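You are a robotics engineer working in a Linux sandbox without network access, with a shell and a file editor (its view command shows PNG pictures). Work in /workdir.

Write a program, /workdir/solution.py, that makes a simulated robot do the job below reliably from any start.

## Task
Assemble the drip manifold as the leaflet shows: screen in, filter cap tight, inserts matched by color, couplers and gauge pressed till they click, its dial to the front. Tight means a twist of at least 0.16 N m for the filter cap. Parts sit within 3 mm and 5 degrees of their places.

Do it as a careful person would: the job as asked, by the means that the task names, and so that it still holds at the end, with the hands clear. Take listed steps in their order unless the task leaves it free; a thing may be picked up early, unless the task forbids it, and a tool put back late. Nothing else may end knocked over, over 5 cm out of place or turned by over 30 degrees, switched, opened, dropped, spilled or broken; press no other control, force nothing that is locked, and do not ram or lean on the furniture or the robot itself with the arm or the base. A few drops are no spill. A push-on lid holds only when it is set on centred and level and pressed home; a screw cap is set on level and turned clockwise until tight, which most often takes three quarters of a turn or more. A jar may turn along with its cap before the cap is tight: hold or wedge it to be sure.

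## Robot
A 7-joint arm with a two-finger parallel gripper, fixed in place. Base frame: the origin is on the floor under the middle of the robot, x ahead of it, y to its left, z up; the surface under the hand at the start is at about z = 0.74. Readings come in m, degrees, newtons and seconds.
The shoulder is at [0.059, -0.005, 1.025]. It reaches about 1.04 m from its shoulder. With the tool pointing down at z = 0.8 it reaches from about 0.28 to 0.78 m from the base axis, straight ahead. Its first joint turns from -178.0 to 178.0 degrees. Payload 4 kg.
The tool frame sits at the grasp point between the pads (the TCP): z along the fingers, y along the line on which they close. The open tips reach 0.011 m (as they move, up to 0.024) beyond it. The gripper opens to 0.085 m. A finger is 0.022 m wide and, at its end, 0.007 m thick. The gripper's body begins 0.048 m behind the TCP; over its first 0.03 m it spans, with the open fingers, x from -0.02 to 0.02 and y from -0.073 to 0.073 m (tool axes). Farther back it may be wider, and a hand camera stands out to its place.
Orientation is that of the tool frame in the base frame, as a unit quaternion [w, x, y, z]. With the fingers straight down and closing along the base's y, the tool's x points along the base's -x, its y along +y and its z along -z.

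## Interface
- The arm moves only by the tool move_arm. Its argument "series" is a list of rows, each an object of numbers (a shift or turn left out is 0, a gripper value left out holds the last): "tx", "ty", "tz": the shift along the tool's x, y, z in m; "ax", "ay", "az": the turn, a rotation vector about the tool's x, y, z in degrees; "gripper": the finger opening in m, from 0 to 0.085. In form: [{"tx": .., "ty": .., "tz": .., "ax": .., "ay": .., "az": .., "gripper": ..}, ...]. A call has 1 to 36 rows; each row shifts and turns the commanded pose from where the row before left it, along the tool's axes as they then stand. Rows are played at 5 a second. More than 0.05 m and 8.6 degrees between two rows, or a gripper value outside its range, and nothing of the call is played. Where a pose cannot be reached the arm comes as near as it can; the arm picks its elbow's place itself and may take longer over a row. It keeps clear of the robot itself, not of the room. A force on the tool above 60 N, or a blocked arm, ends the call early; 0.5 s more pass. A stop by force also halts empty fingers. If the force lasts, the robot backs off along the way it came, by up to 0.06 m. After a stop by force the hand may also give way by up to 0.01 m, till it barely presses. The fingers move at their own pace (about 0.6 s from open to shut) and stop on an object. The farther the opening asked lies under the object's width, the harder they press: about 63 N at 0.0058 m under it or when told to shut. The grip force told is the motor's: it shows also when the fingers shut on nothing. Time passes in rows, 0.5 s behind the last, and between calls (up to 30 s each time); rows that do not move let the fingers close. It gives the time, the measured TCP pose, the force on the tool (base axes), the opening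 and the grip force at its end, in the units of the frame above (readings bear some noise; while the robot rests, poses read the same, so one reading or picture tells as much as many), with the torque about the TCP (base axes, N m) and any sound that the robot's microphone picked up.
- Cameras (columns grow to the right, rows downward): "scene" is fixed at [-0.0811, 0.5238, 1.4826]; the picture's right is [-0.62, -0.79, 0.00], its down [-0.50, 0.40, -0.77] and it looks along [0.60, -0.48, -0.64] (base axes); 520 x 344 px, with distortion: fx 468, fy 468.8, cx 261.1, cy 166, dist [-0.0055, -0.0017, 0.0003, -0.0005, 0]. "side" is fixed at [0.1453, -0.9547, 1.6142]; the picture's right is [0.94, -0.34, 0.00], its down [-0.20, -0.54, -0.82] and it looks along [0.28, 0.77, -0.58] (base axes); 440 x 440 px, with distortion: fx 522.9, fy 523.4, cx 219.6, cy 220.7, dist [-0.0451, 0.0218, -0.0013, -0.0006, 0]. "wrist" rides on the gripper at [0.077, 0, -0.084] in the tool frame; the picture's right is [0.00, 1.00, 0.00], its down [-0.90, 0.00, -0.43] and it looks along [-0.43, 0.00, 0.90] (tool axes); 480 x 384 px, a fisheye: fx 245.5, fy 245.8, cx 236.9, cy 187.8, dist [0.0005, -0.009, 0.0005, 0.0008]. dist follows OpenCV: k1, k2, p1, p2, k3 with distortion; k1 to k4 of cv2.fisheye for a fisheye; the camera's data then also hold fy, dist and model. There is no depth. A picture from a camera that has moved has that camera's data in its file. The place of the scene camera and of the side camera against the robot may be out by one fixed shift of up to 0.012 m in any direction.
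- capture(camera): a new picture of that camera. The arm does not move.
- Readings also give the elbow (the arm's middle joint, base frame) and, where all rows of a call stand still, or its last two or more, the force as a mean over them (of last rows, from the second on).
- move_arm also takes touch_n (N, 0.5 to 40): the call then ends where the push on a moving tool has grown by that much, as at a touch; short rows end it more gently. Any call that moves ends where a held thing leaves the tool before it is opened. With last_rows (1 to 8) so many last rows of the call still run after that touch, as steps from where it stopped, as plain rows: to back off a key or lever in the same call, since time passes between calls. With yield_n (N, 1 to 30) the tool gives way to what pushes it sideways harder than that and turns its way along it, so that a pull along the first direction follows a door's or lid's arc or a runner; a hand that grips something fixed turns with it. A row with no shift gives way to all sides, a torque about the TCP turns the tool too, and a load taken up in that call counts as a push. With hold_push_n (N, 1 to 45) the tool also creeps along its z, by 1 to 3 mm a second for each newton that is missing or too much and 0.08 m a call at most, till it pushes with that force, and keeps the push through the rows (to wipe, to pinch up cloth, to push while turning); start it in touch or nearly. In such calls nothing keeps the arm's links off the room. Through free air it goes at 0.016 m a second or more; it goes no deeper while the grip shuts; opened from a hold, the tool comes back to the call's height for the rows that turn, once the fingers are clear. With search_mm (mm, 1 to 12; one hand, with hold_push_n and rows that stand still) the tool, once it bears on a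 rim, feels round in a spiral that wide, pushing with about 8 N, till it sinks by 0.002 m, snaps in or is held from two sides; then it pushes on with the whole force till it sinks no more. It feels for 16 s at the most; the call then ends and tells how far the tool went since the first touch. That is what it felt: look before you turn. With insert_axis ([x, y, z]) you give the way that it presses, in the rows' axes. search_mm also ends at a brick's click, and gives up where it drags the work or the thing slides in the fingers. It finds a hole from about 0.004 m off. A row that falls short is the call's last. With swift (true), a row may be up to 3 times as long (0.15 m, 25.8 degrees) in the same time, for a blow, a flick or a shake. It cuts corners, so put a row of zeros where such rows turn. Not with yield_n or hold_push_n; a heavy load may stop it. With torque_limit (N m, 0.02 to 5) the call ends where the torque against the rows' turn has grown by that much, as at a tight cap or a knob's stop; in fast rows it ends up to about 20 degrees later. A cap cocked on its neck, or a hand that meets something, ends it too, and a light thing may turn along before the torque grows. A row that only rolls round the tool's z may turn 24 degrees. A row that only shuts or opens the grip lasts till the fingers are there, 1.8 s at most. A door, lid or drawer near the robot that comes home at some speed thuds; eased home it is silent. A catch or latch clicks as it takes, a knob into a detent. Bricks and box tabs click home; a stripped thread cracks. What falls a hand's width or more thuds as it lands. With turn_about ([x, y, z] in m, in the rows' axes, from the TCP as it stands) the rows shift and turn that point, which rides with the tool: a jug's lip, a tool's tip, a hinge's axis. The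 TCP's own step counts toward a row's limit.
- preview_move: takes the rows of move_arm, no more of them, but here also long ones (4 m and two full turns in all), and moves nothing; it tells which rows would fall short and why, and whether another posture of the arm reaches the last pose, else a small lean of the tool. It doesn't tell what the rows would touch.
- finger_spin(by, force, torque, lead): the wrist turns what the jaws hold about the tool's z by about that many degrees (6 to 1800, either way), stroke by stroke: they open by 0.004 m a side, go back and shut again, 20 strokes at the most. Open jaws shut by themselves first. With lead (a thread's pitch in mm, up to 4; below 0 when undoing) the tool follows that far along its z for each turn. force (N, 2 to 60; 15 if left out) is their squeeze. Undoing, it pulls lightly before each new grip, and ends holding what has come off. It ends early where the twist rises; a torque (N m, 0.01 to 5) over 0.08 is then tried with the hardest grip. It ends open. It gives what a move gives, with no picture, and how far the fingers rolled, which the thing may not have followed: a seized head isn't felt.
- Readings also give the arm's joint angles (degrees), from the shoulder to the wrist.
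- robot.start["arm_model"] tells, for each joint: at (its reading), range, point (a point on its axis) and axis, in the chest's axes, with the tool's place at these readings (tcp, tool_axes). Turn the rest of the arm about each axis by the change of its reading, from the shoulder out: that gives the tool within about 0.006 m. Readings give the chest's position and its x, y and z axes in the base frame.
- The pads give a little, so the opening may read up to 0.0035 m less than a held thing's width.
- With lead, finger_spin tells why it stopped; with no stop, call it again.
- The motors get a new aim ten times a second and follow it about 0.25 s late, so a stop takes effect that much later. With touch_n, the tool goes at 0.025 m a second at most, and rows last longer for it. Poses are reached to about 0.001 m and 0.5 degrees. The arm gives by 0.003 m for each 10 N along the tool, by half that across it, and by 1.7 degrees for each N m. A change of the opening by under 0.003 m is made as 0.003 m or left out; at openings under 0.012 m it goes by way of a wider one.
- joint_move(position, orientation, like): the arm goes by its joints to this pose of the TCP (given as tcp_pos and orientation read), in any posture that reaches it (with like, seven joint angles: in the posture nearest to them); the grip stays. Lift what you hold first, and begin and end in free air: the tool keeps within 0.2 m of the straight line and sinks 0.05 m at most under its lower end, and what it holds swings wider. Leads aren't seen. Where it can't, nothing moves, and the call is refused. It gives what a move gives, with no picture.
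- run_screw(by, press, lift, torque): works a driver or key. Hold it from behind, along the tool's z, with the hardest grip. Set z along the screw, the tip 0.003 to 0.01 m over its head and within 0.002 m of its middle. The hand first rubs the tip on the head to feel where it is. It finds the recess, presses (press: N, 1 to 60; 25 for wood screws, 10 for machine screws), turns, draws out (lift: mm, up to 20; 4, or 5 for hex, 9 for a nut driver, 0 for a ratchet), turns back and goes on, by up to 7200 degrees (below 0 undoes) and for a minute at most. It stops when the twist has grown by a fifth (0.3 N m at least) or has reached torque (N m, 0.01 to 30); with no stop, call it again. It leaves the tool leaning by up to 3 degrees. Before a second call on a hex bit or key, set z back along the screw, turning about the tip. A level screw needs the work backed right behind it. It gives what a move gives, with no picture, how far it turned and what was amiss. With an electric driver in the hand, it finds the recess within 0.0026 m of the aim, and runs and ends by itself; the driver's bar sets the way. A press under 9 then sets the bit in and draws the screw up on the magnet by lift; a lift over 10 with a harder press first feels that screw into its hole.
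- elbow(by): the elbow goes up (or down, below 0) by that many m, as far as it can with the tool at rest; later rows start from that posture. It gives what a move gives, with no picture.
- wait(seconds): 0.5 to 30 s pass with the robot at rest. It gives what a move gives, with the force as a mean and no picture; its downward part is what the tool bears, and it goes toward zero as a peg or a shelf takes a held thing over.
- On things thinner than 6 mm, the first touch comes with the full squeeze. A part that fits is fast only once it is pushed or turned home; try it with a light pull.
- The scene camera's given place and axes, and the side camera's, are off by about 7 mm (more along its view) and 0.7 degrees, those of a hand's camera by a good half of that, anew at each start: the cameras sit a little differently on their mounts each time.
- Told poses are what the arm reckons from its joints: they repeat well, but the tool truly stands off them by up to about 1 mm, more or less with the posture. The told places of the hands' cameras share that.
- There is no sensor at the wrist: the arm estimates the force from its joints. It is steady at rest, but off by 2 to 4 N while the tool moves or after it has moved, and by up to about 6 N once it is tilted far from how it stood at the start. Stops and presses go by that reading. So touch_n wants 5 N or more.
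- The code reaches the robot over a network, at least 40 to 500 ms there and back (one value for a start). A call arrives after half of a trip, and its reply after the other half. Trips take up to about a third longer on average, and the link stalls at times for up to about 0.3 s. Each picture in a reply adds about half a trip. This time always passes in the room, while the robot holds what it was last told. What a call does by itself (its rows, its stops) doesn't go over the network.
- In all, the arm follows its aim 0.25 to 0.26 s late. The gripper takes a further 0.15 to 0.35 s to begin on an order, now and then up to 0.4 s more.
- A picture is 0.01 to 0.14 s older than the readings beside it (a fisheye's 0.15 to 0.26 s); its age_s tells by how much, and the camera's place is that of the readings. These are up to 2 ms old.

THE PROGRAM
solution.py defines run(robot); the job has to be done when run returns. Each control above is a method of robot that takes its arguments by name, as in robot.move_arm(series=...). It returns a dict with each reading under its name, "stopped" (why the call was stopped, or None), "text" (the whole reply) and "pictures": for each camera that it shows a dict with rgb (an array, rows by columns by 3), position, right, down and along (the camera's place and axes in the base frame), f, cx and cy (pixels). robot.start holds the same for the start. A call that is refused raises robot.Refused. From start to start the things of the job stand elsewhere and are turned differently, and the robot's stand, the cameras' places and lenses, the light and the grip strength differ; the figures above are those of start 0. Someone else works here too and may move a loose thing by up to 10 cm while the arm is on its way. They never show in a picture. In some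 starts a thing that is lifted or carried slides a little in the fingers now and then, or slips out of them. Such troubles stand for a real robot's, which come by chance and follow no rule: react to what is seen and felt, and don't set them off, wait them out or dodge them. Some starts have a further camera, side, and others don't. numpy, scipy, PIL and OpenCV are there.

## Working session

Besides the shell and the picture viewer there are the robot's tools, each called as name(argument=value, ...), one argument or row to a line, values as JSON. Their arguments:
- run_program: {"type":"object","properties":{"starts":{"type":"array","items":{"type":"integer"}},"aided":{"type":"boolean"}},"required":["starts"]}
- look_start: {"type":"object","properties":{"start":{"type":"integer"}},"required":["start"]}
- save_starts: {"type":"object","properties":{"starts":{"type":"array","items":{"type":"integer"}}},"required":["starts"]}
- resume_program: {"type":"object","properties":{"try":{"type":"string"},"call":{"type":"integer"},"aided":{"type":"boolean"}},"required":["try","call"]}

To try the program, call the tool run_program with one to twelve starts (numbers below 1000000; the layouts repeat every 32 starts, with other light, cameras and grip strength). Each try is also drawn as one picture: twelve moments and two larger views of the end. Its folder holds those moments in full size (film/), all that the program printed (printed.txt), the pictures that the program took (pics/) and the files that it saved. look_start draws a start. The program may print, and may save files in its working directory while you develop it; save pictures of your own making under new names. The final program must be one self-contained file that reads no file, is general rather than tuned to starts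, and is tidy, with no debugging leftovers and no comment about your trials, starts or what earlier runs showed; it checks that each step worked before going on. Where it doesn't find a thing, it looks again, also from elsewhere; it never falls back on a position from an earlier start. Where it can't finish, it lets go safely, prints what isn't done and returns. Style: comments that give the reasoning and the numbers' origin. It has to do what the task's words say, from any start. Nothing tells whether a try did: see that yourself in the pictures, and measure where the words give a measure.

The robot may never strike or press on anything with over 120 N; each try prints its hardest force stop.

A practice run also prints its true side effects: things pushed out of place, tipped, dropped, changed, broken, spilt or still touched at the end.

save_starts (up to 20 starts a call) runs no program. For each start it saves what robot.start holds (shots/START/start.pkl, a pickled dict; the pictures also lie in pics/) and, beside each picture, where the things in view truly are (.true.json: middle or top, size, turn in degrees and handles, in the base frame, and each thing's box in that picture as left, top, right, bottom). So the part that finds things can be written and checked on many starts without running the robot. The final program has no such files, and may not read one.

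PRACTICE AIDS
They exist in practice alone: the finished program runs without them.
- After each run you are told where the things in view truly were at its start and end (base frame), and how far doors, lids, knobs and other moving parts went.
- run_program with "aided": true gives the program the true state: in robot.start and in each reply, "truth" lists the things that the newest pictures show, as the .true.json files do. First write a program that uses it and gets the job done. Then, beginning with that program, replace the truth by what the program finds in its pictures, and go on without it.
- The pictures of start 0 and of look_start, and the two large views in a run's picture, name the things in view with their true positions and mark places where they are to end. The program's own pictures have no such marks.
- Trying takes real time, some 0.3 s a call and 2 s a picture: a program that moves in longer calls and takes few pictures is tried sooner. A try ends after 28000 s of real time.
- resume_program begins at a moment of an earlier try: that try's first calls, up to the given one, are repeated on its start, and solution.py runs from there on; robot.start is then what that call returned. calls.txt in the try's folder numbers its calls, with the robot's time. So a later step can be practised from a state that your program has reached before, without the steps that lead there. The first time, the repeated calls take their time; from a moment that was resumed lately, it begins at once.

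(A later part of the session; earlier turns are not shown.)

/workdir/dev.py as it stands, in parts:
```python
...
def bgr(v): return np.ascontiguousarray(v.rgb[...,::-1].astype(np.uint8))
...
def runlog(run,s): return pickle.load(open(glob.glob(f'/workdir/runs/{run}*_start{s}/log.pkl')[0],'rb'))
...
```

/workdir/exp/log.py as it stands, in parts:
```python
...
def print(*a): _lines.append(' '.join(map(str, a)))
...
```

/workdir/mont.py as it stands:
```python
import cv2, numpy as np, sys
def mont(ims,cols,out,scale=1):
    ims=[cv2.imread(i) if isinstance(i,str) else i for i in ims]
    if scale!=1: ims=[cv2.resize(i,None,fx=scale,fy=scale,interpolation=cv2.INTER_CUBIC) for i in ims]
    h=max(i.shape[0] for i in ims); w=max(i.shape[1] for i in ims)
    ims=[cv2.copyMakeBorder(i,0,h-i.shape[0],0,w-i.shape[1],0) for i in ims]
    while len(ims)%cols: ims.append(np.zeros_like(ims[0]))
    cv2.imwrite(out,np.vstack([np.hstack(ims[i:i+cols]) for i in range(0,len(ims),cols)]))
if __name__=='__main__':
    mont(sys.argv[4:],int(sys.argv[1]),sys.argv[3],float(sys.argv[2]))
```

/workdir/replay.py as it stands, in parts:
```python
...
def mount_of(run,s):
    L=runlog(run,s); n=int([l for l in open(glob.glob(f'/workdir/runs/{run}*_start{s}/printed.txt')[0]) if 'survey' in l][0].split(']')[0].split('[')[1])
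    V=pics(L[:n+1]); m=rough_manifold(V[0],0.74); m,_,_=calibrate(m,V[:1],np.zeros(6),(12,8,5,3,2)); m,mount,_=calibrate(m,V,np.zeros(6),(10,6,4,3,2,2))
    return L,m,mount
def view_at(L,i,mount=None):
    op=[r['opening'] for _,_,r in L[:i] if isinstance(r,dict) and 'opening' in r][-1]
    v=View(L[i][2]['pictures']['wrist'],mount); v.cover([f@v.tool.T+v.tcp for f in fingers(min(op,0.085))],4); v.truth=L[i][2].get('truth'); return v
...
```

run_program(
  starts=[8,9,10,11,12,13,14,15,16,17,18,19],
  aided=true,
)

```text
start 8: the program ran to its end; ended at 762 s after 346 calls; force stops 0; side effects: none; picture: runs/013_start8/film.png
truly, at the start (base frame, m): filter screen middle [0.51, 0.468, 0.775], turned -114.0 degrees; red flow insert middle [0.642, -0.071, 0.761], turned -87.0 degrees; green flow insert middle [0.55, -0.077, 0.761], turned -87.0 degrees; blue flow insert middle [0.596, -0.074, 0.761], turned -87.0 degrees; filter cap middle [0.574, 0.518, 0.762], turned -73.0 degrees; pressure gauge middle [0.694, -0.068, 0.781], turned -87.0 degrees; hose coupler middle [0.466, -0.044, 0.768], turned -66.0 degrees; hose coupler middle [0.648, -0.201, 0.768], turned -59.0 degrees; hose coupler middle [0.683, -0.14, 0.756], turned -107.0 degrees; parts holder middle [0.622, -0.072, 0.751], turned -87.0 degrees; drip manifold middle [0.59, 0.19, 0.779], turned -90.0 degrees
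truly, at the end (base frame, m): filter screen middle [0.59, 0.315, 0.807], turned -128.0 degrees; red flow insert middle [0.59, 0.16, 0.816], turned -71.0 degrees; green flow insert middle [0.59, 0.096, 0.816], turned -60.0 degrees; blue flow insert middle [0.59, 0.03, 0.816], turned -74.0 degrees; filter cap middle [0.59, 0.315, 0.826], turned -85.0 degrees; pressure gauge middle [0.59, 0.235, 0.828], turned -90.0 degrees; hose coupler middle [0.59, 0.16, 0.826], turned -51.0 degrees; hose coupler middle [0.59, 0.095, 0.826], turned 17.0 degrees; hose coupler middle [0.59, 0.03, 0.826], turned -114.0 degrees; drip manifold middle [0.59, 0.19, 0.779], turned -90.0 degrees; leaflet middle [0.87, 0.093, 0.873], turned -93.0 degrees; parts holder middle [0.621, -0.072, 0.751], turned -87.0 degrees
 9 fitted
calls 347 pics 59 cpu 52

start 9: the program ran to its end; ended at 575 s after 272 calls; force stops 0; side effects: none; picture: runs/013_start9/film.png
truly, at the start (base frame, m): filter screen middle [0.625, 0.238, 0.775], turned -82.0 degrees; red flow insert middle [0.51, -0.181, 0.761], turned -82.0 degrees; green flow insert middle [0.418, -0.194, 0.761], turned -82.0 degrees; blue flow insert middle [0.464, -0.187, 0.761], turned -82.0 degrees; filter cap middle [0.588, 0.348, 0.762], turned -102.0 degrees; pressure gauge middle [0.561, -0.174, 0.781], turned -82.0 degrees; hose coupler middle [0.446, -0.275, 0.768], turned -107.0 degrees; hose coupler middle [0.658, -0.143, 0.768], turned -114.0 degrees; hose coupler middle [0.699, -0.271, 0.768], turned -109.0 degrees; parts holder middle [0.49, -0.184, 0.751], turned -82.0 degrees
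truly, at the end (base frame, m): filter screen middle [0.539, 0.215, 0.807], turned -77.0 degrees; red flow insert middle [0.54, 0.06, 0.816], turned -68.0 degrees; green flow insert middle [0.54, -0.005, 0.816], turned -52.0 degrees; blue flow insert middle [0.54, -0.07, 0.816], turned -68.0 degrees; filter cap middle [0.54, 0.215, 0.826], turned -100.0 degrees; pressure gauge middle [0.54, 0.135, 0.828], turned -91.0 degrees; hose coupler middle [0.54, 0.06, 0.826], turned -72.0 degrees; hose coupler middle [0.54, -0.005, 0.826], turned -159.0 degrees; hose coupler middle [0.54, -0.07, 0.826], turned -134.0 degrees; drip manifold middle [0.54, 0.09, 0.779], turned -90.0 degrees; leaflet middle [0.838, 0.003, 0.873], turned -79.0 degrees; parts holder middle [0.49, -0.184, 0.751], turned -82.0 degrees
 9 fitted
calls 273 pics 48 cpu 42

start 10: the program ran to its end; ended at 582 s after 244 calls; force stops 0; side effects: dm coupler2 is still touched; picture: runs/013_start10/film.png
truly, at the start (base frame, m): filter screen middle [0.453, 0.309, 0.775], turned -94.0 degrees; red flow insert middle [0.593, -0.132, 0.761], turned -90.0 degrees; green flow insert middle [0.501, -0.132, 0.761], turned -90.0 degrees; blue flow insert middle [0.547, -0.132, 0.761], turned -90.0 degrees; filter cap middle [0.643, 0.4, 0.762], turned -85.0 degrees; pressure gauge middle [0.645, -0.132, 0.781], turned -90.0 degrees; hose coupler middle [0.515, -0.212, 0.768], turned -98.0 degrees; hose coupler middle [0.718, -0.127, 0.768], turned -85.0 degrees; hose coupler middle [0.698, -0.208, 0.756], turned 16.0 degrees; drip manifold middle [0.59, 0.14, 0.779], turned -90.0 degrees; parts holder middle [0.573, -0.132, 0.751], turned -90.0 degrees
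truly, at the end (base frame, m): filter screen middle [0.589, 0.266, 0.807], turned -106.0 degrees; red flow insert middle [0.59, 0.11, 0.816], turned -59.0 degrees; green flow insert middle [0.59, 0.046, 0.816], turned -75.0 degrees; blue flow insert middle [0.59, -0.02, 0.816], turned -75.0 degrees; filter cap middle [0.59, 0.265, 0.826], turned -76.0 degrees; pressure gauge middle [0.644, -0.132, 0.781], turned -90.0 degrees; hose coupler middle [0.59, 0.11, 0.826], turned -54.0 degrees; hose coupler middle [0.718, -0.127, 0.768], turned -85.0 degrees; hose coupler middle [0.463, 0.141, 0.931], turned -180.0 degrees; drip manifold middle [0.59, 0.14, 0.779], turned -90.0 degrees; parts holder middle [0.572, -0.132, 0.751], turned -90.0 degrees
Stopped: it found no way there; nothing moved. Not done: hos 6 fitted
calls 245 pics 46 cpu 48

start 11: the program ran to its end; ended at 689 s after 324 calls; force stops 0; side effects: none; picture: runs/013_start11/film.png
truly, at the start (base frame, m): filter screen middle [0.5, 0.384, 0.775], turned -80.0 degrees; red flow insert middle [0.655, -0.074, 0.761], turned -88.0 degrees; green flow insert middle [0.563, -0.077, 0.761], turned -88.0 degrees; blue flow insert middle [0.609, -0.076, 0.761], turned -88.0 degrees; filter cap middle [0.617, 0.517, 0.762], turned -11.0 degrees; pressure gauge middle [0.707, -0.073, 0.781], turned -88.0 degrees; hose coupler middle [0.517, -0.166, 0.756], turned 19.0 degrees; hose coupler middle [0.595, -0.163, 0.768], turned -103.0 degrees; hose coupler middle [0.771, -0.127, 0.768], turned -117.0 degrees; parts holder middle [0.635, -0.075, 0.751], turned -88.0 degrees; drip manifold middle [0.59, 0.19, 0.779], turned -90.0 degrees
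truly, at the end (base frame, m): filter screen middle [0.59, 0.315, 0.807], turned -98.0 degrees; red flow insert middle [0.59, 0.16, 0.816], turned -73.0 degrees; green flow insert middle [0.59, 0.095, 0.816], turned -58.0 degrees; blue flow insert middle [0.59, 0.03, 0.816], turned -74.0 degrees; filter cap middle [0.59, 0.315, 0.826], turned -23.0 degrees; pressure gauge middle [0.59, 0.235, 0.828], turned -91.0 degrees; hose coupler middle [0.59, 0.16, 0.826], turned -47.0 degrees; hose coupler middle [0.59, 0.095, 0.826], turned -28.0 degrees; hose coupler middle [0.59, 0.03, 0.826], turned -58.0 degrees; drip manifold middle [0.59, 0.19, 0.779], turned -90.0 degrees; parts holder middle [0.635, -0.075, 0.751], turned -88.0 degrees; leaflet middle [0.926, 0.141, 0.873], turned -86.0 degrees
 9 fitted
calls 325 pics 57 cpu 47

start 12: the program ran to its end; ended at 579 s after 280 calls; force stops 0; side effects: none; picture: runs/013_start12/film.png
truly, at the start (base frame, m): filter screen middle [0.414, 0.293, 0.775], turned -118.0 degrees; red flow insert middle [0.558, -0.136, 0.761], turned -87.0 degrees; green flow insert middle [0.466, -0.141, 0.761], turned -87.0 degrees; blue flow insert middle [0.512, -0.138, 0.761], turned -87.0 degrees; filter cap middle [0.521, 0.468, 0.762], turned -66.0 degrees; pressure gauge middle [0.61, -0.134, 0.781], turned -87.0 degrees; hose coupler middle [0.41, -0.138, 0.768], turned -88.0 degrees; hose coupler middle [0.522, -0.252, 0.756], turned 73.0 degrees; hose coupler middle [0.621, -0.267, 0.768], turned -106.0 degrees; parts holder middle [0.538, -0.137, 0.751], turned -87.0 degrees; drip manifold middle [0.54, 0.14, 0.779], turned -90.0 degrees; leaflet middle [0.814, 0.054, 0.873], turned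 -93.0 degrees
truly, at the end (base frame, m): filter screen middle [0.539, 0.265, 0.807], turned -133.0 degrees; red flow insert middle [0.54, 0.11, 0.816], turned -58.0 degrees; green flow insert middle [0.54, 0.046, 0.816], turned -73.0 degrees; blue flow insert middle [0.54, -0.02, 0.816], turned -72.0 degrees; filter cap middle [0.54, 0.265, 0.826], turned -75.0 degrees; pressure gauge middle [0.54, 0.185, 0.828], turned -91.0 degrees; hose coupler middle [0.54, 0.11, 0.826], turned -73.0 degrees; hose coupler middle [0.54, 0.045, 0.826], turned 177.0 degrees; hose coupler middle [0.54, -0.02, 0.826], turned -135.0 degrees; drip manifold middle [0.54, 0.14, 0.779], turned -90.0 degrees; leaflet middle [0.814, 0.054, 0.873], turned -93.0 degrees; parts holder middle [0.538, -0.137, 0.751], turned -87.0 degrees
 9 fitted
calls 281 pics 51 cpu 42

start 13: the program ran to its end; ended at 585 s after 270 calls; force stops 0; side effects: none; picture: runs/013_start13/film.png
truly, at the start (base frame, m): filter screen middle [0.491, 0.425, 0.775], turned 33.0 degrees; red flow insert middle [0.571, -0.129, 0.761], turned -98.0 degrees; green flow insert middle [0.48, -0.116, 0.761], turned -98.0 degrees; blue flow insert middle [0.526, -0.122, 0.761], turned -98.0 degrees; filter cap middle [0.591, 0.397, 0.762], turned -112.0 degrees; pressure gauge middle [0.623, -0.136, 0.781], turned -98.0 degrees; hose coupler middle [0.482, -0.231, 0.768], turned -120.0 degrees; hose coupler middle [0.562, -0.212, 0.768], turned -84.0 degrees; hose coupler middle [0.68, -0.237, 0.768], turned -78.0 degrees; drip manifold middle [0.54, 0.14, 0.779], turned -90.0 degrees; parts holder middle [0.551, -0.126, 0.751], turned -98.0 degrees; leaflet middle [0.851, 0.023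, 0.873], turned -88.0 degrees
truly, at the end (base frame, m): filter screen middle [0.54, 0.266, 0.807], turned 17.0 degrees; red flow insert middle [0.54, 0.111, 0.816], turned -68.0 degrees; green flow insert middle [0.54, 0.045, 0.816], turned -75.0 degrees; blue flow insert middle [0.54, -0.02, 0.816], turned -82.0 degrees; filter cap middle [0.54, 0.265, 0.826], turned -109.0 degrees; pressure gauge middle [0.54, 0.185, 0.828], turned -90.0 degrees; hose coupler middle [0.54, 0.11, 0.826], turned -75.0 degrees; hose coupler middle [0.54, 0.045, 0.826], turned 6.0 degrees; hose coupler middle [0.54, -0.02, 0.826], turned -129.0 degrees; drip manifold middle [0.54, 0.14, 0.779], turned -90.0 degrees; parts holder middle [0.551, -0.126, 0.751], turned -98.0 degrees; leaflet middle [0.851, 0.023, 0.873], turned -88.0 degrees
 9 fitted
calls 271 pics 48 cpu 43

start 14: the program ran to its end; ended at 734 s after 317 calls; force stops 0; side effects: none; picture: runs/013_start14/film.png
truly, at the start (base frame, m): filter screen middle [0.578, 0.444, 0.775], turned -42.0 degrees; red flow insert middle [0.55, -0.097, 0.761], turned -91.0 degrees; green flow insert middle [0.458, -0.096, 0.761], turned -91.0 degrees; blue flow insert middle [0.504, -0.096, 0.761], turned -91.0 degrees; filter cap middle [0.649, 0.487, 0.762], turned 87.0 degrees; pressure gauge middle [0.602, -0.098, 0.781], turned -91.0 degrees; hose coupler middle [0.577, -0.193, 0.768], turned -82.0 degrees; hose coupler middle [0.506, -0.208, 0.768], turned -67.0 degrees; hose coupler middle [0.652, -0.207, 0.756], turned 165.0 degrees; parts holder middle [0.53, -0.097, 0.751], turned -91.0 degrees; drip manifold middle [0.59, 0.19, 0.779], turned -90.0 degrees
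truly, at the end (base frame, m): filter screen middle [0.59, 0.315, 0.807], turned -55.0 degrees; red flow insert middle [0.59, 0.16, 0.816], turned -61.0 degrees; green flow insert middle [0.59, 0.095, 0.816], turned -61.0 degrees; blue flow insert middle [0.59, 0.03, 0.816], turned -76.0 degrees; filter cap middle [0.59, 0.315, 0.826], turned 73.0 degrees; pressure gauge middle [0.59, 0.235, 0.828], turned -90.0 degrees; hose coupler middle [0.59, 0.095, 0.826], turned -12.0 degrees; hose coupler middle [0.59, 0.16, 0.826], turned -22.0 degrees; hose coupler middle [0.59, 0.03, 0.826], turned -150.0 degrees; drip manifold middle [0.59, 0.19, 0.779], turned -90.0 degrees; leaflet middle [0.897, 0.121, 0.873], turned -100.0 degrees; parts holder middle [0.53, -0.097, 0.751], turned -91.0 degrees
 9 fitted
calls 318 pics 54 cpu 46

start 15: the program ran to its end; ended at 763 s after 369 calls; force stops 0; side effects: none; picture: runs/013_start15/film.png
truly, at the start (base frame, m): filter screen middle [0.525, 0.397, 0.775], turned -18.0 degrees; red flow insert middle [0.705, -0.124, 0.761], turned -94.0 degrees; green flow insert middle [0.613, -0.117, 0.761], turned -94.0 degrees; blue flow insert middle [0.659, -0.121, 0.761], turned -94.0 degrees; filter cap middle [0.671, 0.412, 0.762], turned -86.0 degrees; pressure gauge middle [0.757, -0.128, 0.781], turned -94.0 degrees; hose coupler middle [0.587, -0.224, 0.768], turned -61.0 degrees; hose coupler middle [0.67, -0.233, 0.756], turned 24.0 degrees; hose coupler middle [0.738, -0.198, 0.768], turned -65.0 degrees; drip manifold middle [0.64, 0.14, 0.779], turned -90.0 degrees
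truly, at the end (base frame, m): filter screen middle [0.64, 0.265, 0.807], turned -34.0 degrees; red flow insert middle [0.64, 0.11, 0.816], turned -63.0 degrees; green flow insert middle [0.641, 0.045, 0.816], turned -78.0 degrees; blue flow insert middle [0.641, -0.02, 0.816], turned -79.0 degrees; filter cap middle [0.64, 0.265, 0.826], turned -82.0 degrees; pressure gauge middle [0.64, 0.185, 0.828], turned -89.0 degrees; hose coupler middle [0.64, 0.11, 0.826], turned -16.0 degrees; hose coupler middle [0.64, 0.045, 0.826], turned 180.0 degrees; hose coupler middle [0.64, -0.02, 0.826], turned 55.0 degrees; drip manifold middle [0.64, 0.14, 0.779], turned -90.0 degrees; leaflet middle [0.924, -0.003, 0.873], turned -83.0 degrees; parts holder middle [0.684, -0.123, 0.751], turned -94.0 degrees
 9 fitted
calls 370 pics 65 cpu 54

start 16: the program ran to its end; ended at 664 s after 270 calls; force stops 0; side effects: none; picture: runs/013_start16/film.png
truly, at the start (base frame, m): filter screen middle [0.419, 0.361, 0.775], turned -66.0 degrees; red flow insert middle [0.586, -0.116, 0.761], turned -87.0 degrees; green flow insert middle [0.494, -0.122, 0.761], turned -87.0 degrees; blue flow insert middle [0.54, -0.119, 0.761], turned -87.0 degrees; filter cap middle [0.59, 0.414, 0.762], turned 180.0 degrees; pressure gauge middle [0.638, -0.113, 0.781], turned -87.0 degrees; hose coupler middle [0.395, -0.187, 0.768], turned -56.0 degrees; hose coupler middle [0.498, -0.267, 0.768], turned -57.0 degrees; hose coupler middle [0.669, -0.21, 0.768], turned -62.0 degrees; parts holder middle [0.566, -0.118, 0.751], turned -87.0 degrees; drip manifold middle [0.54, 0.14, 0.779], turned -90.0 degrees; leaflet middle [0.834, -0.015, 0.873], turned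 -93.0 degrees
truly, at the end (base frame, m): filter screen middle [0.539, 0.265, 0.807], turned -79.0 degrees; green flow insert middle [0.54, 0.045, 0.816], turned -72.0 degrees; blue flow insert middle [0.54, -0.02, 0.816], turned -73.0 degrees; filter cap middle [0.539, 0.265, 0.826], turned 171.0 degrees; pressure gauge middle [0.54, 0.185, 0.828], turned -88.0 degrees; hose coupler middle [0.54, 0.11, 0.826], turned -13.0 degrees; hose coupler middle [0.54, 0.045, 0.826], turned 32.0 degrees; hose coupler middle [0.54, -0.02, 0.826], turned -93.0 degrees; drip manifold middle [0.54, 0.14, 0.779], turned -90.0 degrees; parts holder middle [0.565, -0.118, 0.751], turned -87.0 degrees; leaflet middle [0.834, -0.015, 0.873], turned -93.0 degrees
 9 fitted
calls 271 pics 48 cpu 42

start 17: the program ran to its end; ended at 603 s after 293 calls; force stops 0; side effects: none; picture: runs/013_start17/film.png
truly, at the start (base frame, m): filter screen middle [0.416, 0.375, 0.775], turned 112.0 degrees; red flow insert middle [0.667, -0.024, 0.761], turned -81.0 degrees; green flow insert middle [0.576, -0.038, 0.761], turned -81.0 degrees; blue flow insert middle [0.622, -0.031, 0.761], turned -81.0 degrees; filter cap middle [0.568, 0.543, 0.762], turned -97.0 degrees; pressure gauge middle [0.719, -0.016, 0.781], turned -81.0 degrees; hose coupler middle [0.38, -0.078, 0.768], turned -73.0 degrees; hose coupler middle [0.543, -0.153, 0.768], turned -100.0 degrees; hose coupler middle [0.637, -0.16, 0.768], turned -112.0 degrees; parts holder middle [0.647, -0.027, 0.751], turned -81.0 degrees; drip manifold middle [0.54, 0.24, 0.779], turned -90.0 degrees; leaflet middle [0.866, 0.177, 0.873], turned -91.0 degrees
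truly, at the end (base frame, m): filter screen middle [0.54, 0.365, 0.807], turned 97.0 degrees; red flow insert middle [0.54, 0.21, 0.816], turned -48.0 degrees; green flow insert middle [0.54, 0.146, 0.816], turned -65.0 degrees; blue flow insert middle [0.54, 0.08, 0.816], turned -66.0 degrees; filter cap middle [0.539, 0.365, 0.826], turned -107.0 degrees; pressure gauge middle [0.539, 0.285, 0.828], turned -92.0 degrees; hose coupler middle [0.54, 0.21, 0.826], turned -28.0 degrees; hose coupler middle [0.54, 0.145, 0.826], turned -24.0 degrees; hose coupler middle [0.54, 0.08, 0.826], turned -43.0 degrees; drip manifold middle [0.54, 0.24, 0.779], turned -90.0 degrees; leaflet middle [0.866, 0.177, 0.873], turned -91.0 degrees; parts holder middle [0.647, -0.027, 0.751], turned -81.0 degrees
 9 fitted
calls 294 pics 51 cpu 43

start 18: the program ran to its end; ended at 634 s after 296 calls; force stops 0; side effects: none; picture: runs/013_start18/film.png
truly, at the start (base frame, m): filter screen middle [0.623, 0.269, 0.775], turned -129.0 degrees; red flow insert middle [0.599, -0.141, 0.761], turned -86.0 degrees; green flow insert middle [0.508, -0.147, 0.761], turned -86.0 degrees; blue flow insert middle [0.554, -0.144, 0.761], turned -86.0 degrees; filter cap middle [0.557, 0.474, 0.762], turned 25.0 degrees; pressure gauge middle [0.651, -0.137, 0.781], turned -86.0 degrees; hose coupler middle [0.438, -0.178, 0.768], turned -111.0 degrees; hose coupler middle [0.513, -0.269, 0.768], turned -89.0 degrees; hose coupler middle [0.638, -0.264, 0.768], turned -92.0 degrees; parts holder middle [0.579, -0.142, 0.751], turned -86.0 degrees
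truly, at the end (base frame, m): filter screen middle [0.54, 0.265, 0.807], turned -129.0 degrees; red flow insert middle [0.54, 0.11, 0.816], turned -57.0 degrees; green flow insert middle [0.54, 0.045, 0.816], turned -71.0 degrees; blue flow insert middle [0.539, -0.02, 0.816], turned -72.0 degrees; filter cap middle [0.54, 0.265, 0.826], turned 13.0 degrees; pressure gauge middle [0.54, 0.185, 0.828], turned -91.0 degrees; hose coupler middle [0.54, 0.11, 0.826], turned -86.0 degrees; hose coupler middle [0.539, 0.045, 0.826], turned 0.0 degrees; hose coupler middle [0.539, -0.02, 0.826], turned -126.0 degrees; drip manifold middle [0.54, 0.14, 0.779], turned -90.0 degrees; leaflet middle [0.828, 0.066, 0.873], turned -91.0 degrees; parts holder middle [0.579, -0.142, 0.751], turned -86.0 degrees
the hose coupler is not where it was 9 fitted
calls 297 pics 55 cpu 52

start 19: the program ran to its end; ended at 682 s after 339 calls; force stops 0; side effects: none; picture: runs/013_start19/film.png
truly, at the start (base frame, m): filter screen middle [0.541, 0.261, 0.775], turned -98.0 degrees; red flow insert middle [0.662, -0.175, 0.761], turned -93.0 degrees; green flow insert middle [0.57, -0.17, 0.761], turned -93.0 degrees; blue flow insert middle [0.616, -0.173, 0.761], turned -93.0 degrees; filter cap middle [0.647, 0.417, 0.762], turned -72.0 degrees; pressure gauge middle [0.714, -0.178, 0.781], turned -93.0 degrees; hose coupler middle [0.488, -0.235, 0.756], turned 35.0 degrees; hose coupler middle [0.628, -0.314, 0.768], turned -56.0 degrees; hose coupler middle [0.701, -0.3, 0.768], turned -121.0 degrees; drip manifold middle [0.64, 0.09, 0.779], turned -90.0 degrees
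truly, at the end (base frame, m): filter screen middle [0.64, 0.216, 0.807], turned -113.0 degrees; red flow insert middle [0.64, 0.061, 0.816], turned -77.0 degrees; green flow insert middle [0.64, -0.004, 0.816], turned -77.0 degrees; blue flow insert middle [0.641, -0.069, 0.816], turned -78.0 degrees; filter cap middle [0.64, 0.216, 0.826], turned -102.0 degrees; pressure gauge middle [0.64, 0.136, 0.828], turned -88.0 degrees; hose coupler middle [0.64, 0.061, 0.826], turned -177.0 degrees; hose coupler middle [0.64, -0.004, 0.826], turned -86.0 degrees; hose coupler middle [0.64, -0.069, 0.826], turned -47.0 degrees; drip manifold middle [0.64, 0.091, 0.779], turned -90.0 degrees; parts holder middle [0.642, -0.174, 0.751], turned -93.0 degrees; leaflet middle [0.962, 0.014, 0.873], turned -93.0 degrees
 9 fitted
calls 340 pics 57 cpu 49
```

```bash
cd /workdir && for s in 8 9 10 11 12 13 14 15 16 17 18 19; do echo "== $s"; grep -E "^  the|^  [a-z]|thud|left the tool|REFUSED|score .* agree [0-9.]*\)$|inspect none|set_down|blocked|Trace" runs/013_start$s/trace.txt | cut -c1-170; done; tail -12 runs/013_start10/trace.txt | cut -c1-200; grep -B8 "red insert fitted" runs/013_start16/trace.txt | cut -c1-170
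python3 - <<'E'
from dev import *
L=runlog('013',10)
for l in L[-6:]:
    print(l[0], l[1] if l[0]=='joint_move' else '', l[2] if isinstance(l[2],str) else (l[2].get('tcp_pos'),l[2].get('joint angles')))
print(L[0][2]['arm_model']['range'])
L=runlog('013',16)
for i,l in enumerate(L):
    if l[0]=='capture':
        t=[t for t in l[2]['truth'] if t['name'].startswith('red')]
        if t and i>95: print(i,t[0]['centre'],end=' ')
E
```

```text
== 8
    [260] set_down 
   [342] move_arm ['stopped in row 3: the held thing left the tool; the commanded pose is now the measured one']
== 9
== 10
    [222] set_down 
   REFUSED joint_move it found no way there; nothing moved
== 11
   [320] move_arm ['stopped in row 3: the held thing left the tool; the commanded pose is now the measured one']
== 12
== 13
   [266] move_arm ['stopped in row 3: the held thing left the tool; the commanded pose is now the measured one']
== 14
== 15
    [225] set_down 
== 16
== 17
   [289] move_arm ['stopped in row 3: the held thing left the tool; the commanded pose is now the measured one']
== 18
      (score 0.00 agree 0.00)
  the hose coupler is not where it was
    [179] inspect none
   [292] move_arm ['stopped in row 3: the held thing left the tool; the commanded pose is now the measured one']
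== 19
   [335] move_arm ['stopped in row 3: the held thing left the tool; the commanded pose is now the measured one']
    [204] find hose coupler at [ 0.6969 -0.2068  0.757 ] ['lying']
    [208] confirm hose coupler score 0.76 (agree 0.78) moved [ 0.6 -0.1 -0.2] vs truth [-0.5  1.2  0.8] tilt 90 yaw 16.0
    [212] confirm hose coupler score 0.39 (agree 0.58) moved [-0.4  0.2 -0.2] vs truth [-0.9  1.4  0.7] tilt 90 yaw 16.0
    [214] take t0 r0 lean 90 open 0.0335 off [-0.6  0.   0.3] q [-17  64   2  50  -2  66 -56]
    [220] lower short -1.6 xy [-0.4 -0.4] F [-0.5, 1.0, 3.3]
    [222] set_down 
    [232] find hose coupler at [0.4611 0.1416 0.7568] ['lying']
    [236] confirm hose coupler score 0.71 (agree 0.78) moved [ 0.5 -0.2 -0.2] vs truth [-0.4  0.4  0.6] tilt 90 yaw -180.0
    [240] confirm hose coupler score 0.84 (agree 0.93) moved [0.3 0.9 0.3] vs truth [-0.1  1.2  0.9] tilt 90 yaw -180.0
    [241] take t40L r0 lean 50 open 0.0340 off [ 0.2  0.  -0.1] q [41 56  1 89 31 67 29]
   REFUSED joint_move it found no way there; nothing moved
Stopped: it found no way there; nothing moved. Not done: hose coupler, hose coupler, pressure gauge.
    [94] confirm red insert score 0.85 (agree 0.89) moved [-0.5 -0.2 -0. ] vs truth [-0.  -1.6  0.2] tilt 0 yaw -87.0
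    [96] take t0 r-0 lean 0 open 0.0136 off [-0.3  0.  -0.2] q [-13  46   0  88  -1  46  -2]
    [100] look_in_hand shift [0.3 0.1 1.2] rot [ 0.1 -0.1  0. ] agree 0.82 t0 r0 vs truth [ 1.  -0.2  0.1] tilt 0 yaw -60.0
      port [-0.3  0.  -0.3] agree 0.67
    [102] lower short -4.0 xy [ 0.5 -0.4] F [-0.8, 0.0, 1.2]
    [104] push 12 N snap False moved [ 0.1  0.2 -7.3] F [-3.7, -1.3, 10.7] -> [-1.1, -0.6, 3.4]
      port [-0.7  0.  -0.2] agree 0.56
    [110] inspect score 0.74 over home -0.3 yaw 0.0 vs truth [ 0.6 -0.2 -0.1] tilt 0 yaw -60.0
red insert fitted
wait  ([0.4618, 0.1456, 0.7678], [41.2, 55.7, 1.1, 88.9, 31.1, 67.1, 29.0])
capture  (None, None)
move_arm  ([0.4617, 0.1457, 0.7678], [41.2, 55.7, 1.1, 88.9, 31.1, 67.1, 29.0])
move_arm  ([0.4618, 0.1458, 0.8679], [40.6, 45.5, 0.1, 87.7, 30.0, 77.3, 34.6])
joint_move {'position': [0.4618, 0.1458, 0.9429000000000001], 'orientation': [0.2419698766254235, 0.6649172229582918, 0.6639173474350464, -0.2419698766254235], 'like': [40.46138087734721, 39.17025280610295, 0.0, 83.76687802694067, 29.320184019719676, 86.23501092817924, 39.71068105969056]} ([0.4621, 0.146, 0.9425], [40.2, 39.2, -0.4, 83.7, 29.5, 86.3, 39.5])
joint_move {'position': [0.589186008163864, 0.03538835219459829, 0.9429000000000001], 'orientation': [-0.29908338280490804, 0.6403259411907496, 0.6413863842345349, 0.29858889009255385], 'like': [-21.0041714962897, 46.355512203701124, 0.0, 77.17650496790003, -46.10099624171886, 82.80312194924886, 128.37110263494924]} it found no way there; nothing moved
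[[-175.0, 175.0], [-126.0, 126.0], [-175.0, 175.0], [2.0, 145.0], [-175.0, 175.0], [-117.0, 117.0], [-175.0, 175.0]]
100 [0.54, 0.11, 0.851] 110 [0.54, 0.11, 0.816] 116 [0.54, 0.11, 0.816] 120 [0.54, 0.11, 0.816] 126 [0.54, 0.11, 0.816] 136 [0.54, 0.11, 0.816] 142 [0.54, 0.11, 0.816] 146 [0.54, 0.11, 0.816] 151 [0.54, 0.11, 0.816] 161 [0.54, 0.11, 0.816] 167 [0.54, 0.11, 0.816] 171 [0.54, 0.11, 0.816] 176 [0.54, 0.11, 0.816] 188 [0.54, 0.11, 0.816] 192 [0.54, 0.11, 0.816] 196 [0.54, 0.11, 0.816] 201 [0.54, 0.11, 0.816] 213 [0.54, 0.11, 0.816] 217 [0.54, 0.11, 0.816] 221 [0.54, 0.11, 0.816] 226 [0.54, 0.11, 0.816] 238 [0.54, 0.11, 0.816] 242 [0.54, 0.11, 0.816] 246 [0.54, 0.11, 0.816] 252 [0.54, 0.11, 0.816] 270 [0.54, 0.11, 0.816] 
```

```bash
cd /workdir && cat > stats.py <<'E'
import glob,re,sys,numpy as np
rows=[]
for run in sys.argv[1:]:
  for d in sorted(glob.glob(f'runs/{run}_start*')):
    f=glob.glob(d+'/trace.txt') or [d+'/printed.txt']; kind=''
    for l in open(f[0]):
        m=re.search(r'\] confirm (.*?) score (\S+)',l)
        if m: kind=m.group(1); rows.append(('confirm',kind,float(m.group(2)),d,l))
        m=re.search(r'look_in_hand shift \[(.*?)\] rot \[(.*?)\] agree (\S+) \S+ \S+ vs truth \[(.*?)\] tilt (\S+)',l)
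        if m:
            s,r,v=[np.array(m.group(k).split(),float) for k in (1,2,4)]
            if np.abs(s).max()>1.8 or np.abs(r).max()>2.5 or float(m.group(5))>2 or float(m.group(3))<0.5: print(d[5:],kind,l.strip()[:150])
        m=re.search(r'inspect score (\S+)',l)
        if m: rows.append(('inspect',kind,float(m.group(1)),d,l))
        m=re.search(r'lower short (\S+)',l)
        if m and float(m.group(1))>2.5: print(d[5:],kind,l.strip()[:100])
for what in ('confirm','inspect'):
    for k in sorted({r[1] for r in rows}):
        v=sorted(r[2] for r in rows if r[:2]==(what,k)); print(what,k,len(v),v[:5])
E
python3 stats.py 012 013; cat runs/01[23]_start*/{printed,trace}.txt 2>/dev/null | grep "snap True" | awk '{print $3}' | sort | uniq -c
```

```text
012_start3 hose coupler [292] look_in_hand shift [ 2.5 -0.   2.1] rot [-0.  -5.5 -0.1] agree 0.62 t60 r0 vs truth [ 0.6 -1.4  1.3] tilt 9 yaw -150.0
012_start4 hose coupler [223] look_in_hand shift [-0.1  0.1 -1.2] rot [ 0.  -4.7  0. ] agree 0.79 t50 r-0 vs truth [-0.1 -0.1 -1.4] tilt 1 yaw 20.0
012_start4 hose coupler [344] lower short 14.4 xy [ 0.1 -0. ] F [0.5, 1.0, -1.0]
012_start4 hose coupler [380] look_in_hand shift [-1.4 -0.   0.1] rot [ 0.   2.1 -0. ] agree 0.79 t30L r-0 vs truth [-0.7  2.  -1.4] tilt 3 yaw -167.0
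012_start7 red insert [159] look_in_hand shift [-0.3  0.  -0.4] rot [-0.1 -0.5 -0. ] agree 0.85 t0 r0 vs truth [-0.7  0.6  0. ] tilt 3 yaw -77.0
013_start13 pressure gauge [252] look_in_hand shift [-0.5 -0.2 -0.2] rot [ 0.  -3.2  0.1] agree 0.73 t0 r0 vs truth [-0.2 -0.2 -1.1] tilt 0 yaw -91.0
013_start13 pressure gauge [254] lower short 12.5 xy [ 0.2 -0.6] F [-0.1, 0.3, 1.0]
013_start14 pressure gauge [305] look_in_hand shift [0.1 0.  0.8] rot [-0.1  0.9 -0.2] agree 0.66 t0 r-0 vs truth [-0.8  1.5 -2.6] tilt 5 yaw -89.0
013_start14 pressure gauge [307] lower short 12.7 xy [-0.1  0.4] F [-0.6, 0.5, -0.2]
013_start18 hose coupler [253] lower short 5.4 xy [0.2 0.4] F [-0.7, 1.4, -2.1]
013_start19 hose coupler [197] look_in_hand shift [ 0.1 -0.1 -0.1] rot [ 0. -1.  0.] agree 0.48 t50 r0 vs truth [0.7 1.  0.7] tilt 0 yaw -180.0
confirm blue insert 40 [0.49, 0.52, 0.52, 0.53, 0.56]
confirm filter cap 62 [0.49, 0.5, 0.54, 0.56, 0.56]
confirm filter screen 42 [0.41, 0.47, 0.48, 0.49, 0.49]
confirm green insert 40 [0.56, 0.57, 0.57, 0.59, 0.59]
confirm hose coupler 180 [0.39, 0.4, 0.42, 0.43, 0.43]
confirm pressure gauge 42 [0.45, 0.45, 0.46, 0.49, 0.5]
confirm red insert 40 [0.55, 0.57, 0.6, 0.61, 0.61]
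inspect blue insert 20 [0.57, 0.57, 0.59, 0.6, 0.61]
inspect filter cap 31 [0.59, 0.65, 0.66, 0.67, 0.68]
inspect filter screen 21 [0.55, 0.63, 0.64, 0.66, 0.67]
inspect green insert 20 [0.56, 0.56, 0.56, 0.57, 0.57]
inspect hose coupler 82 [0.49, 0.51, 0.53, 0.54, 0.55]
inspect pressure gauge 21 [0.67, 0.68, 0.69, 0.71, 0.71]
inspect red insert 20 [0.57, 0.58, 0.6, 0.6, 0.63]
     16 22
     28 32
     32 44
```

```bash
cd /workdir && sed -i "s#open(glob.glob(f'/workdir/runs/{run}\*_start{s}/printed.txt')\[0\])#open((glob.glob(f'/workdir/runs/{run}*_start{s}/trace.txt')+glob.glob(f'/workdir/runs/{run}*_start{s}/printed.txt'))[0])#" replay.py && grep -A7 "take.*0.041" runs/013_start14/trace.txt runs/013_start13/trace.txt | cut -c18-200; python3 - <<'E'
from replay import *
ims=[]
for s,i in ((14,305),(13,252)):
    L=runlog('013',s); v=view_at(L,i); ims.append(cv2.resize(bgr(v)[60:384,90:390],None,fx=2,fy=2,interpolation=cv2.INTER_CUBIC))
    print([t for t in v.truth if 'gauge' in t['name']], v.tcp)
    for k in range(i-8,i+8):
        if L[k][0]!='capture': print(k,L[k][0],L[k][2]['tcp_pos'],L[k][2]['opening'],L[k][2]['contact_force'],L[k][2]['stopped'])
cv2.imwrite('view/a.png',np.hstack(ims))
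E
```

```text
trace.txt:    [299] take t0 r-0 lean 0 open 0.0415 off [-0.8  0.   0.2] q [-11  46   0  82   0  51   9]
trace.txt-    [305] look_in_hand shift [0.1 0.  0.8] rot [-0.1  0.9 -0.2] agree 0.66 t0 r-0 vs truth [-0.8  1.5 -2.6] tilt 5 yaw -89.0
trace.txt-      port [ 0.4 -0.2 -0. ] agree 0.68
trace.txt-    [307] lower short 12.7 xy [-0.1  0.4] F [-0.6, 0.5, -0.2]
trace.txt-   [308] move_arm ['stopped in row 10: it sank and bears again, or is held from two sides; the commanded pose is now the measured one']
trace.txt-    [309] push 10 N snap False moved [  1.    0.3 -14. ] F [-0.9, 1.6, 0.0] -> [-1.2, 0.6, 2.5]
trace.txt-   [310] move_arm ['heard: snap']
trace.txt-    [311] push 22 N snap True moved [-1.  -1.2 -2.2] F [-11.3, -5.3, 22.6] -> [-3.0, -0.1, 2.6]

trace.txt:    [246] take t0 r0 lean 0 open 0.0416 off [-0.1  0.   0.1] q [-14  50   0  75   1  55   7]
trace.txt-    [252] look_in_hand shift [-0.5 -0.2 -0.2] rot [ 0.  -3.2  0.1] agree 0.73 t0 r0 vs truth [-0.2 -0.2 -1.1] tilt 0 yaw -91.0
trace.txt-      port [ 0.2 -0.   0. ] agree 0.64
trace.txt-    [254] lower short 12.5 xy [ 0.2 -0.6] F [-0.1, 0.3, 1.0]
trace.txt-    [256] push 10 N snap False moved [  1.8   0.5 -14.6] F [-10.5, 2.5, 9.7] -> [-7.7, 3.6, 2.8]
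trace.txt-    [258] push 22 N snap False moved [ 0.1 -0.1  0. ] F [-14.7, 1.8, 21.2] -> [-7.9, 4.5, 0.9]
trace.txt-    [260] push 32 N snap False moved [ 3.3 -0.3 -8.2] F [-11.0, 0.4, 27.9] -> [-1.5, 5.0, 1.7]
trace.txt-   [263] move_arm ['heard: snap']
[{'name': 'pressure gauge', 'centre': [0.591, 0.234, 0.875], 'size': [0.042, 0.022, 0.071], 'yaw': -89.0, 'tilt': 5, 'foot_top_z': [0.837, 0.912]}] [0.5902 0.2354 0.9013]
297 wait [0.6021, -0.0979, 0.8089] 0.058 [0.7, 2.5, -0.7] None
299 move_arm [0.6023, -0.0979, 0.8088] 0.0415 [0.5, 2.1, 1.7] None
300 move_arm [0.6021, -0.0972, 0.8985] 0.0415 [-0.1, 1.2, -1.6] None
301 joint_move [0.6025, -0.0966, 0.9492] 0.0415 [0.4, 0.7, -1.4] None
302 joint_move [0.59, 0.2356, 0.9478] 0.0415 [0.9, 1.3, -1.5] None
303 joint_move [0.5905, 0.2354, 0.901] 0.0415 [-0.3, 1.6, -0.4] None
304 wait [0.5906, 0.2355, 0.9013] 0.0415 [-0.2, 1.5, -0.3] None
306 move_arm [0.5908, 0.2355, 0.9011] 0.0415 [0.1, 0.9, -0.6] None
307 move_arm [0.591, 0.2357, 0.8695] 0.0415 [-0.6, 0.5, -0.2] stopped in row 9: the force on the tool changed by as much as was asked; the commanded pose now lies on the row's line, as far along as the tool got
308 move_arm [0.5919, 0.236, 0.8556] 0.0415 [-0.9, 1.6, 0.0] stopped in row 10: it sank and bears again, or is held from two sides; the commanded pose is now the measured one
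309 move_arm [0.592, 0.236, 0.8555] 0.0415 [-1.2, 0.6, 2.5] None
310 move_arm [0.5909, 0.2348, 0.8532] 0.0415 [-11.3, -5.3, 22.6] None
311 move_arm [0.591, 0.2348, 0.8533] 0.0415 [-3.0, -0.1, 2.6] None
312 move_arm [0.5909, 0.2346, 0.8533] 0.0583 [0.5, 0.3, -0.4] None
[{'name': 'pressure gauge', 'centre': [0.539, 0.186, 0.874], 'size': [0.042, 0.022, 0.071], 'yaw': -91.0, 'tilt': 0, 'foot_top_z': [0.839, 0.91]}] [0.5407 0.1859 0.9006]
245 move_arm [0.623, -0.136, 0.8075] 0.0583 [-0.9, 0.1, 1.9] None
246 move_arm [0.623, -0.136, 0.8077] 0.0416 [-0.4, 0.4, 0.7] None
247 move_arm [0.6228, -0.136, 0.9028] 0.0416 [-0.4, 0.1, -1.0] None
248 joint_move [0.6225, -0.136, 0.9265] 0.0416 [-0.8, 0.6, -0.8] None
249 joint_move [0.5402, 0.1859, 0.9253] 0.0416 [0.7, -0.6, 1.3] None
250 joint_move [0.5403, 0.1855, 0.9011] 0.0416 [-2.0, 0.1, 2.8] None
251 wait [0.5403, 0.1856, 0.9007] 0.0416 [-1.7, -0.2, 3.0] None
253 move_arm [0.5406, 0.1851, 0.9012] 0.0416 [0.5, 0.9, 0.7] None
254 move_arm [0.5407, 0.1846, 0.8681] 0.0416 [-0.1, 0.3, 1.0] stopped in row 9: the force on the tool changed by as much as was asked; the commanded pose now lies on the row's line, as far along as the tool got
255 move_arm [0.5424, 0.1851, 0.8534] 0.0416 [-10.5, 2.5, 9.7] None
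256 move_arm [0.5425, 0.1851, 0.8535] 0.0416 [-7.7, 3.6, 2.8] None
257 move_arm [0.5424, 0.1851, 0.8533] 0.0416 [-14.7, 1.8, 21.2] None
258 move_arm [0.5426, 0.185, 0.8535] 0.0416 [-7.9, 4.5, 0.9] None
259 move_arm [0.5464, 0.1852, 0.8442] 0.0416 [-11.0, 0.4, 27.9] None
```

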